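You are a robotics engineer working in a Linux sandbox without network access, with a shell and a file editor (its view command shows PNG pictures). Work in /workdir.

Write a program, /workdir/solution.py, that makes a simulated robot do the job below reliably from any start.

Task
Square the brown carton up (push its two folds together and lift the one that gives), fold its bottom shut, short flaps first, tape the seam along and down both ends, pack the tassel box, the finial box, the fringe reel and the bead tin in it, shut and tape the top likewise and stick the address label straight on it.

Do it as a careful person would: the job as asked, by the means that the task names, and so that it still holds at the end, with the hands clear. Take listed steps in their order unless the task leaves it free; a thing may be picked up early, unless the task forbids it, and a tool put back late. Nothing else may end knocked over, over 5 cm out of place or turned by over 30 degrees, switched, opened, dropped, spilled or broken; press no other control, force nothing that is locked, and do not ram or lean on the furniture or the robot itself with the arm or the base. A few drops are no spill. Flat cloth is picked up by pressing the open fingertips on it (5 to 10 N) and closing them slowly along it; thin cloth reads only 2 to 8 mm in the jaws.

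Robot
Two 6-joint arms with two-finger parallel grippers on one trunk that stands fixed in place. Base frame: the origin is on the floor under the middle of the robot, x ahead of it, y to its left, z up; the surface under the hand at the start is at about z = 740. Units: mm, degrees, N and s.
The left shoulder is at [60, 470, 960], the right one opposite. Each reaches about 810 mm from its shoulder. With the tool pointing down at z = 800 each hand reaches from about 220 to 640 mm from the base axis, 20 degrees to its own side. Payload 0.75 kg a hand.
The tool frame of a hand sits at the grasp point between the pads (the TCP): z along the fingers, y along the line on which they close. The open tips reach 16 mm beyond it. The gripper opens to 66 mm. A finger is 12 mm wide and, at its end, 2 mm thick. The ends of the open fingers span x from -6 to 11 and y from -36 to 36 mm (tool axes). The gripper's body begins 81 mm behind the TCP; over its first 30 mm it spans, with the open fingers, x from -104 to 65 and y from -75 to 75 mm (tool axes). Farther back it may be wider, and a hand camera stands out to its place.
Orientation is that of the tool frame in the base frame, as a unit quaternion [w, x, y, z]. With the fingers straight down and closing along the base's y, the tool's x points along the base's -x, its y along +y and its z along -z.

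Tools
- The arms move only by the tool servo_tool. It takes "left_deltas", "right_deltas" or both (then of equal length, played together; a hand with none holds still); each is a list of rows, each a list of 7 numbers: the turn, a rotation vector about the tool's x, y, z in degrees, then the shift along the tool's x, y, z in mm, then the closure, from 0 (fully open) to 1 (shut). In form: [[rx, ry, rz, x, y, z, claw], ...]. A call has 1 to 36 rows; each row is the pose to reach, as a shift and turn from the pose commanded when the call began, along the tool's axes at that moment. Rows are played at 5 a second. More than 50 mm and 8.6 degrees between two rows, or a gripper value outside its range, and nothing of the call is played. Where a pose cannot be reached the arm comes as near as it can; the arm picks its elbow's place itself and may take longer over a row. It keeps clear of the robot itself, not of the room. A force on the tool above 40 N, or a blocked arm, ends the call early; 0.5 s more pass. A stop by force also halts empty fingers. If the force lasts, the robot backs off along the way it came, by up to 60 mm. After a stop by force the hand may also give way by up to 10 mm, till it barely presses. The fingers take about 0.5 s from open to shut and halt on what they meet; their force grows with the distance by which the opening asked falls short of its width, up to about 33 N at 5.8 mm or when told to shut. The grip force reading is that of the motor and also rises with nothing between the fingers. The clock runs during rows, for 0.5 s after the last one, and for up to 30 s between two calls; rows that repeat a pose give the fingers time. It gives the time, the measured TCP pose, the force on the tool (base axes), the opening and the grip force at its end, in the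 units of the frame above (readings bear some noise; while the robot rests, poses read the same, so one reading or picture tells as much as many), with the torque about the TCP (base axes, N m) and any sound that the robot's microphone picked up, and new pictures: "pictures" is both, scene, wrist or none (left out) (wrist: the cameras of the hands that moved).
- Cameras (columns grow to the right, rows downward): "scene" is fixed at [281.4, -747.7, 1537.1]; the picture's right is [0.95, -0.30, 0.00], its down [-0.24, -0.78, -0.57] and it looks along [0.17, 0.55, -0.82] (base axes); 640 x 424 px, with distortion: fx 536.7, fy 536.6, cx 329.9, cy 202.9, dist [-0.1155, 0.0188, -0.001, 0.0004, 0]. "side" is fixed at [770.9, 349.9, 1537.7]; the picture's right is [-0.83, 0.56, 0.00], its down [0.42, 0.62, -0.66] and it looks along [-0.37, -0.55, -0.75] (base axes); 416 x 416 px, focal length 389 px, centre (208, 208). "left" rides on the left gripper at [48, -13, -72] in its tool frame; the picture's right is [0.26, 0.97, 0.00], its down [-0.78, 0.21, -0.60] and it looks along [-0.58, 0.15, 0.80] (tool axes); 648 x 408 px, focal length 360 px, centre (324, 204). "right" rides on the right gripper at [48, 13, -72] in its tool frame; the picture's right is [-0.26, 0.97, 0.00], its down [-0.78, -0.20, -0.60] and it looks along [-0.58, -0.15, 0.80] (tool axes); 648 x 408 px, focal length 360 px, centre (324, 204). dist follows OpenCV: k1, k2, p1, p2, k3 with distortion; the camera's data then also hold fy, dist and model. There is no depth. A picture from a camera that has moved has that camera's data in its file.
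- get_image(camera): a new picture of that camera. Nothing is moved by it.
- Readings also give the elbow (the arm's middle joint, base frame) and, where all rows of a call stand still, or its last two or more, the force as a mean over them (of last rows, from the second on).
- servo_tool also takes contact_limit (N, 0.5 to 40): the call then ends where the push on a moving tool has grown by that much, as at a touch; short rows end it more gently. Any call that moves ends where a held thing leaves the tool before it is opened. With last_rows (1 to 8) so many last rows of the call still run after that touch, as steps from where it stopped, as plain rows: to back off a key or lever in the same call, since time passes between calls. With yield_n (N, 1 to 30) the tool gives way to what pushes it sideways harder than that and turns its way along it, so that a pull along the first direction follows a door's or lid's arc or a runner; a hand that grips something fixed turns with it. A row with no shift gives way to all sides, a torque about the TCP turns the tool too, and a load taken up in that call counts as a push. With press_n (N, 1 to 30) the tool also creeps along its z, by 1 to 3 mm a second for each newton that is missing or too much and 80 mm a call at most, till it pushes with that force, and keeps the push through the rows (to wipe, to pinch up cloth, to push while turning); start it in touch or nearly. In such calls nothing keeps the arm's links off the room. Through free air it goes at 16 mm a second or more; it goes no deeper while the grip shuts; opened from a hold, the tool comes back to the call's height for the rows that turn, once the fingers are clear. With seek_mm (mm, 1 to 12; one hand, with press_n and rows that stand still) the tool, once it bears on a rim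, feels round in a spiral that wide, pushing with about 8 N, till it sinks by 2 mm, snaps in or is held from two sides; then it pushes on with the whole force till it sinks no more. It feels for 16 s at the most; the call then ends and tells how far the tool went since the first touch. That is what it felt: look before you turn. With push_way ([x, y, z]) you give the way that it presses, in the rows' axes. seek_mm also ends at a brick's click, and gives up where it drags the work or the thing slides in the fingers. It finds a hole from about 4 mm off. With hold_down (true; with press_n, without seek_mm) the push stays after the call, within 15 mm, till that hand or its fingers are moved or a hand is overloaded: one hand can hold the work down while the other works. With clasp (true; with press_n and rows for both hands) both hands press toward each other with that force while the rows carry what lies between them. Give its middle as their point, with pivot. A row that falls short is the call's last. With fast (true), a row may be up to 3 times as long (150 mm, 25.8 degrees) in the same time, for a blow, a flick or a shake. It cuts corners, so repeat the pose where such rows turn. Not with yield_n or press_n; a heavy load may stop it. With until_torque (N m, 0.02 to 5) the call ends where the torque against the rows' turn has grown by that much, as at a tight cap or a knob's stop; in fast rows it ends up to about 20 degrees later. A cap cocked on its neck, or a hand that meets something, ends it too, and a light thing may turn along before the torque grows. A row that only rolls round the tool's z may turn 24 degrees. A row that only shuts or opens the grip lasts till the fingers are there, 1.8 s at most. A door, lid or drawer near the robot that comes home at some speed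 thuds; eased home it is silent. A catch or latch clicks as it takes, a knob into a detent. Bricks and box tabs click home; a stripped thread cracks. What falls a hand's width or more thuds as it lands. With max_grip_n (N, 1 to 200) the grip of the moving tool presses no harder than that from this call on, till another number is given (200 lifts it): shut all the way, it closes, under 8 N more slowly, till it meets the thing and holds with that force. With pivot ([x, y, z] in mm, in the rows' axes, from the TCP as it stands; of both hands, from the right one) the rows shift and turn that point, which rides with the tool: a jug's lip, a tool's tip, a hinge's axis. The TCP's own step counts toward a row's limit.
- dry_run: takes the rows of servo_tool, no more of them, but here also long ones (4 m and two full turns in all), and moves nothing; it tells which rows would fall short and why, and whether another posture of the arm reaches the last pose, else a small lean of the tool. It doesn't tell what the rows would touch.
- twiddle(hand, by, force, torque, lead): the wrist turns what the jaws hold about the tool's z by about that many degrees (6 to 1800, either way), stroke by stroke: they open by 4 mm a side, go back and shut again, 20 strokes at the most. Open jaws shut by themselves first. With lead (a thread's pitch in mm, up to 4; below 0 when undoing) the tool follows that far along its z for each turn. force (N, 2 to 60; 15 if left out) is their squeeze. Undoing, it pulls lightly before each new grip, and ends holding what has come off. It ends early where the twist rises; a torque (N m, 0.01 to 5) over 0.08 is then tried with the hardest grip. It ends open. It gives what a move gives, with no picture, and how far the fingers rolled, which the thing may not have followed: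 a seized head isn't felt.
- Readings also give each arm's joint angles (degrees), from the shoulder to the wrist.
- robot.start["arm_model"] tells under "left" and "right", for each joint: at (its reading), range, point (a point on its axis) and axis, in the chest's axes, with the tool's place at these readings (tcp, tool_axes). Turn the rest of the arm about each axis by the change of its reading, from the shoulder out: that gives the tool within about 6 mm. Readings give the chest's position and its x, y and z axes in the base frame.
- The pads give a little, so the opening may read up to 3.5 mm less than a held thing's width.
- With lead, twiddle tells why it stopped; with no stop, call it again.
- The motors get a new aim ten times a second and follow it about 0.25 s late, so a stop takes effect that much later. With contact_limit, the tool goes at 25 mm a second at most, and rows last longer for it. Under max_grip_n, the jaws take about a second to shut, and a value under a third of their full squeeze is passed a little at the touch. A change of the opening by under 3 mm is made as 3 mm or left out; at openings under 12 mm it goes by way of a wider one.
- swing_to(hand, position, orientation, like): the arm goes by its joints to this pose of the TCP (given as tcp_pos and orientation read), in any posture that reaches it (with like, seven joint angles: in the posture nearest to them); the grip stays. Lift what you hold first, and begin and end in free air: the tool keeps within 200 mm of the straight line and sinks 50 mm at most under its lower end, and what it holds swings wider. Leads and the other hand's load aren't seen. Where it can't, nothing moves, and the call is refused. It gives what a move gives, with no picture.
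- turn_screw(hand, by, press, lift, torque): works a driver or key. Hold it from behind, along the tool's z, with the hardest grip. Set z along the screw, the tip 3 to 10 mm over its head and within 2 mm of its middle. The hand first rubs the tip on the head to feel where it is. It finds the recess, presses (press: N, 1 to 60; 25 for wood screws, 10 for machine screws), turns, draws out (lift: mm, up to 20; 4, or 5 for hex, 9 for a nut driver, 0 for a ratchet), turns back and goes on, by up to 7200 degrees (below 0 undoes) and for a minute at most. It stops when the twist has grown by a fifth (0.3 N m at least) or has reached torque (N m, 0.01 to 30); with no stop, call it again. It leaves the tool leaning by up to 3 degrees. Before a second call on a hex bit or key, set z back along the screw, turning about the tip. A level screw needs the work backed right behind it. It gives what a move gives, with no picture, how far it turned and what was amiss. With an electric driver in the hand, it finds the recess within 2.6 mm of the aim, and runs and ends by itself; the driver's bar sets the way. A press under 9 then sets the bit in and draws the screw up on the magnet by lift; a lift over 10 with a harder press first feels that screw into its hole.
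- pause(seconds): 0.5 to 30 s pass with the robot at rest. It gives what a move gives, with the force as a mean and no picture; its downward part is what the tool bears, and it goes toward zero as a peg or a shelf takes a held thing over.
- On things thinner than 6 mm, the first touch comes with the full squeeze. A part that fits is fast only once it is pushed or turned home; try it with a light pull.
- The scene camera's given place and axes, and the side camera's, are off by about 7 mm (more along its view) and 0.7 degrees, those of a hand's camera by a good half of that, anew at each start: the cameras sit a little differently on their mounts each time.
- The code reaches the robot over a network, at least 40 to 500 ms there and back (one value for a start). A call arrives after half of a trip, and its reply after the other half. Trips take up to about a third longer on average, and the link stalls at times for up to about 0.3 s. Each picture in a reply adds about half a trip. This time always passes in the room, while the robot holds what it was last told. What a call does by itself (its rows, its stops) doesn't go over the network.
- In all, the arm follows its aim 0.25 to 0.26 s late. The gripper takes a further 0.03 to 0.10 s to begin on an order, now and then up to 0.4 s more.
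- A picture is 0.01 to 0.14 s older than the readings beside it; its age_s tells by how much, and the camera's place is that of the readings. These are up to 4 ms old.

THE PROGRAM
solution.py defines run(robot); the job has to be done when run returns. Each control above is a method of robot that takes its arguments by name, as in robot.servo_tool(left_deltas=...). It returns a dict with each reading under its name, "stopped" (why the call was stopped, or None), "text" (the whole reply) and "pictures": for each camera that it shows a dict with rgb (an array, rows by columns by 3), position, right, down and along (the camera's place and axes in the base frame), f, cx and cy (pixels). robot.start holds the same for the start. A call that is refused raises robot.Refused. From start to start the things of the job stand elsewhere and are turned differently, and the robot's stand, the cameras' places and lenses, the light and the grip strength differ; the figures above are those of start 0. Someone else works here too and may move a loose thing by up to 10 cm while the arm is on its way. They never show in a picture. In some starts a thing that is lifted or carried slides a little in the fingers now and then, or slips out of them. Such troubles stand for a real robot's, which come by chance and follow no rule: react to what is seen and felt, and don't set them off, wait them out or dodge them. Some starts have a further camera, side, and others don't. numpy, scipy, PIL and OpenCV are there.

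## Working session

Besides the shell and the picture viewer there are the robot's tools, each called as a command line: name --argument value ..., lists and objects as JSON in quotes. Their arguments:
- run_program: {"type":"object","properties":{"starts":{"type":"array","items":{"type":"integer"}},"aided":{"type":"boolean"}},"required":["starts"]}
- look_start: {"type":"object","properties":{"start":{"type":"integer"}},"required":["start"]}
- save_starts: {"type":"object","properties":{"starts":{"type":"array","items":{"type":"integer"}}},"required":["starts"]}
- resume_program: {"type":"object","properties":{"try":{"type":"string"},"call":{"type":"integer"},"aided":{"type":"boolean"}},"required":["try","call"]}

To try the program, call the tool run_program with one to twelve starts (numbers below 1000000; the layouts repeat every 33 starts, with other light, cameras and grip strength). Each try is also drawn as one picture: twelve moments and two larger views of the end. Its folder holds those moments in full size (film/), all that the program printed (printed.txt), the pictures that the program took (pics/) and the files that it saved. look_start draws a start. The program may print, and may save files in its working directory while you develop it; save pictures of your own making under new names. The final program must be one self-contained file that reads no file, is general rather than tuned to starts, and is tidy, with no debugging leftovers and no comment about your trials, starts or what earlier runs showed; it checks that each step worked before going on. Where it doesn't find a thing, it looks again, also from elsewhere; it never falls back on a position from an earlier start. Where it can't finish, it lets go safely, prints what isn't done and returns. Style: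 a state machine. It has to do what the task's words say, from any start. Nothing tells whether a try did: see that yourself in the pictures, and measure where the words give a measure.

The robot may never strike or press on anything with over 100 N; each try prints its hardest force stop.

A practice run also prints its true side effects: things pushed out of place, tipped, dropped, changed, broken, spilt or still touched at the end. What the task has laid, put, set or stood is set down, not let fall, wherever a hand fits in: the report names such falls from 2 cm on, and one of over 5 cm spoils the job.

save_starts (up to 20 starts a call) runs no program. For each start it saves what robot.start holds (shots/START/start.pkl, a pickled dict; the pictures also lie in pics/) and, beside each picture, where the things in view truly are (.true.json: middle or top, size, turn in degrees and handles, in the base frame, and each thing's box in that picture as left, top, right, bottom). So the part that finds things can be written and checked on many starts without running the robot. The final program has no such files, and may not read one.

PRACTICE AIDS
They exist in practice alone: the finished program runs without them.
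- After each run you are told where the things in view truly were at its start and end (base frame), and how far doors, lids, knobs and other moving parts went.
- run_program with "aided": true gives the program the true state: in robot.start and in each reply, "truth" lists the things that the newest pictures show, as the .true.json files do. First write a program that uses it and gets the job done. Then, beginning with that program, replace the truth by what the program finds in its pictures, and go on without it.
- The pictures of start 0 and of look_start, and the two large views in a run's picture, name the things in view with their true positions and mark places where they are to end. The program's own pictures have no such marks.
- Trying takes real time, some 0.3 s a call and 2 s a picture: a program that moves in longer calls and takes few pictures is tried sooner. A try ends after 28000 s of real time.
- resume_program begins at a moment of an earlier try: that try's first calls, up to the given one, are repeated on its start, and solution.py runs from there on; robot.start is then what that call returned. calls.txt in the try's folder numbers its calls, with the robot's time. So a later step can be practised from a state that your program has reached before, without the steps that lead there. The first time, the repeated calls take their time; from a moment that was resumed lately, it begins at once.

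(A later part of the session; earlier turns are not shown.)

View /workdir/v/f106_0.png

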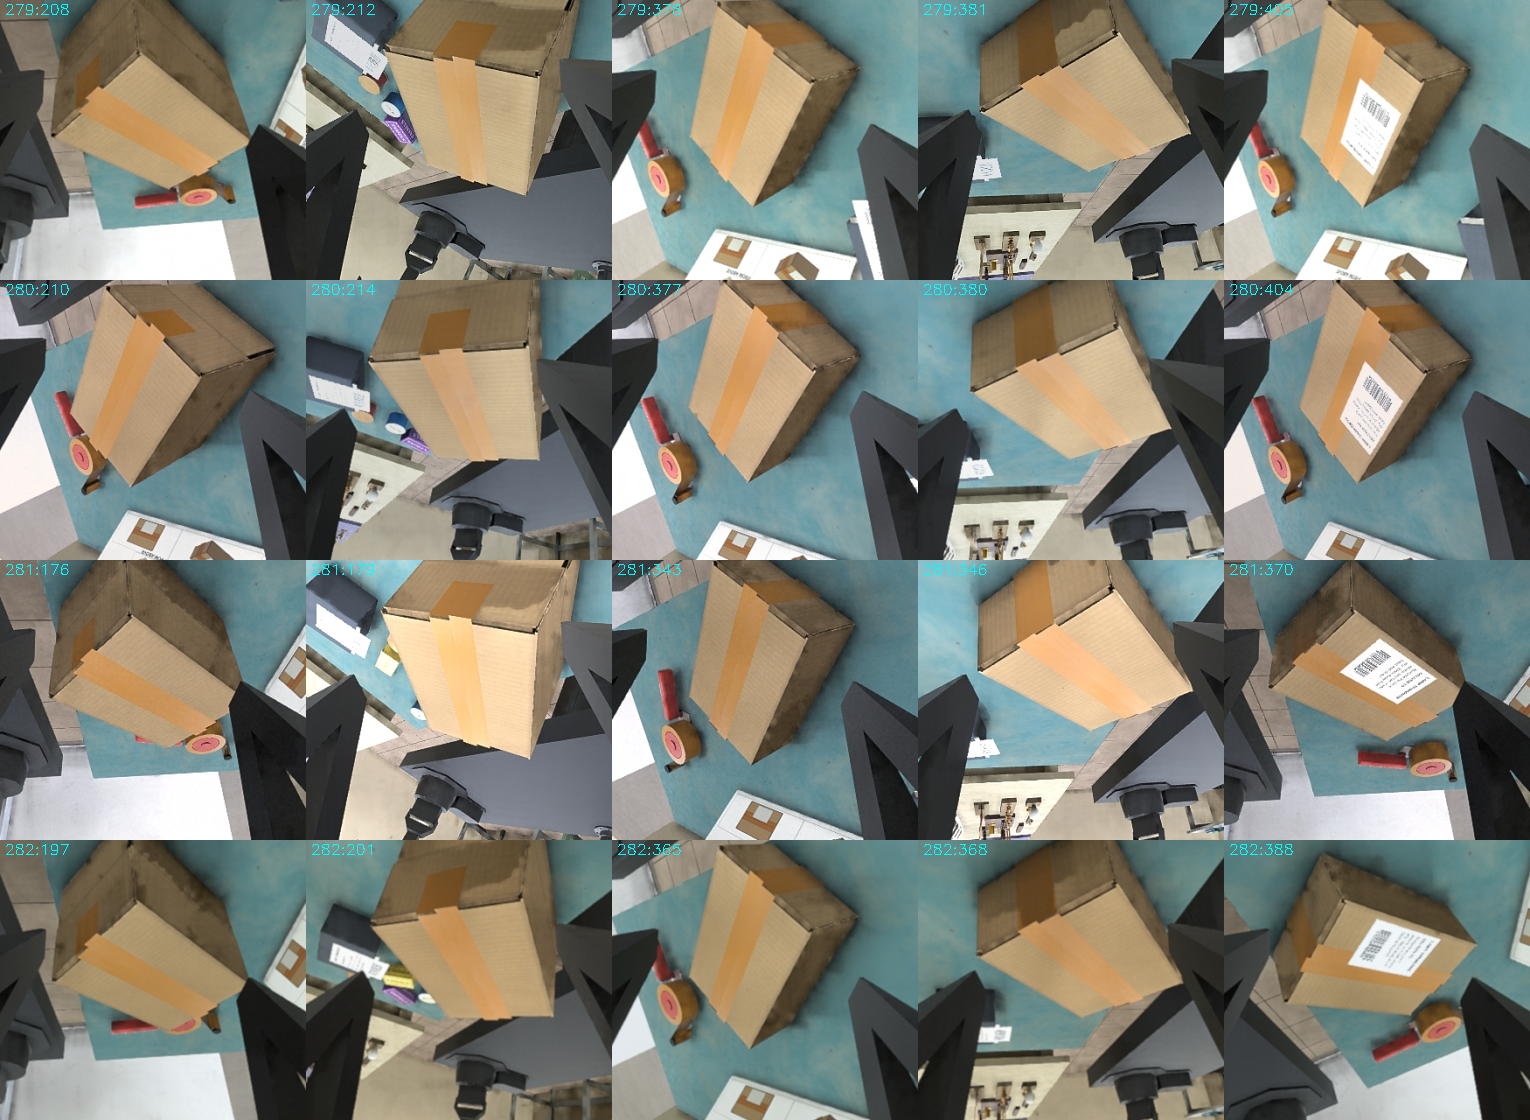

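View /workdir/v/f106_1.png

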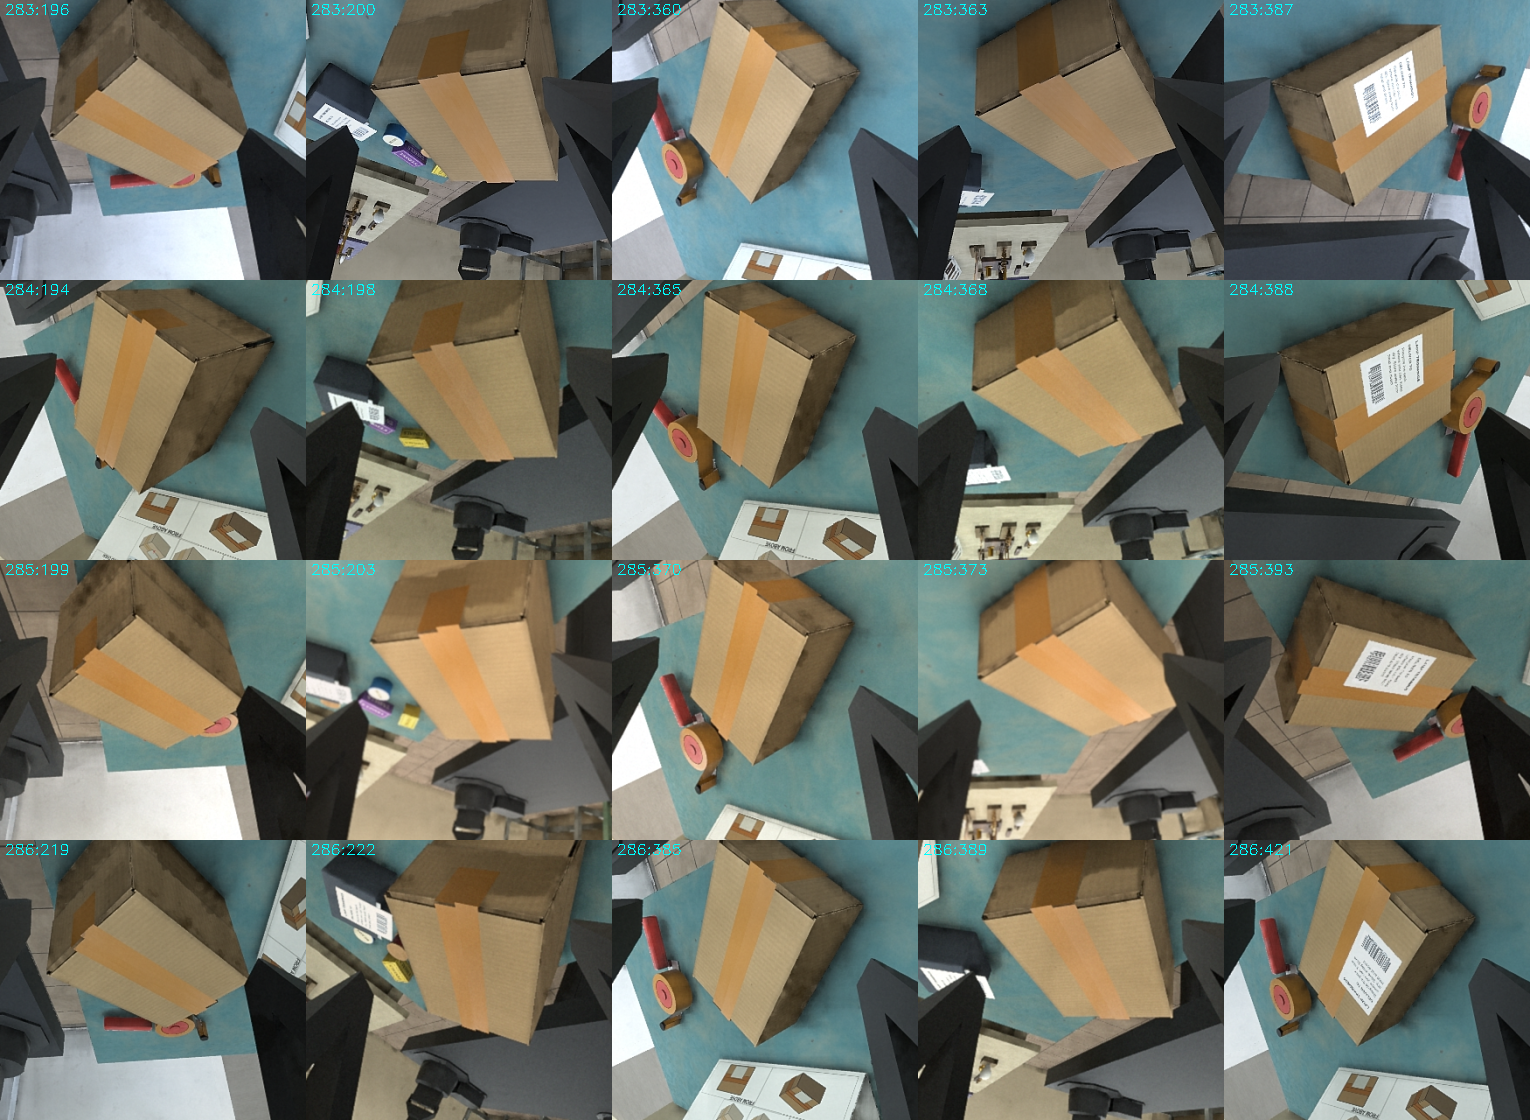

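View /workdir/v/f106_2.png

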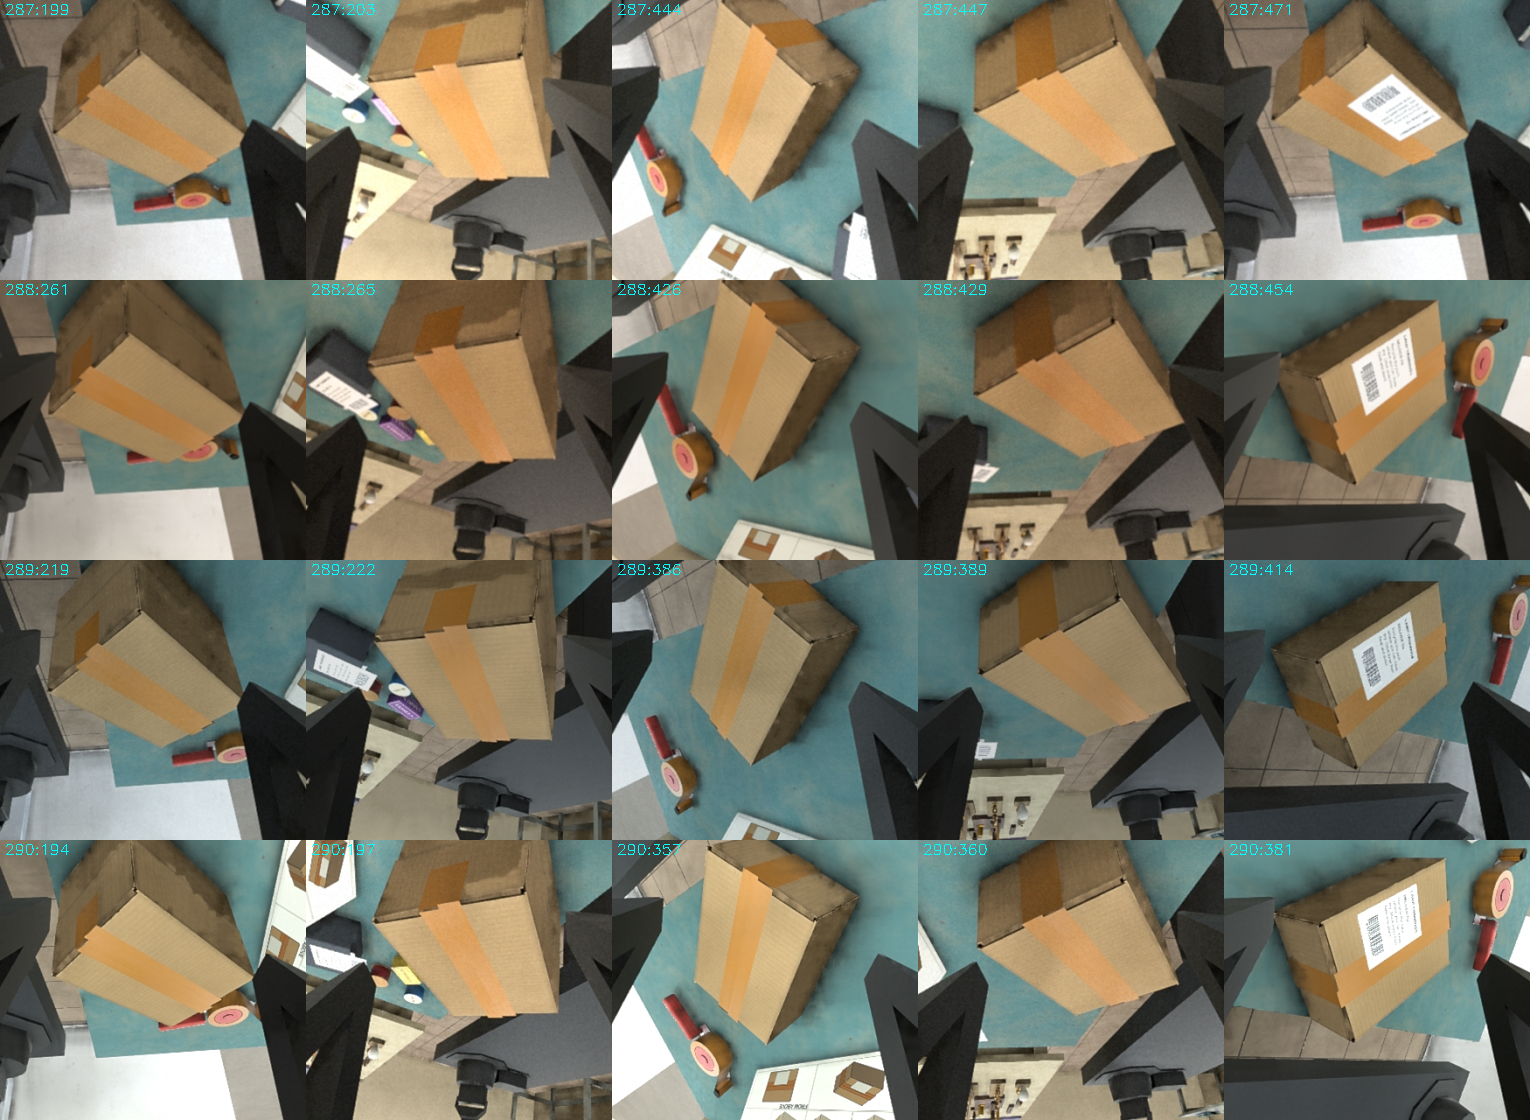

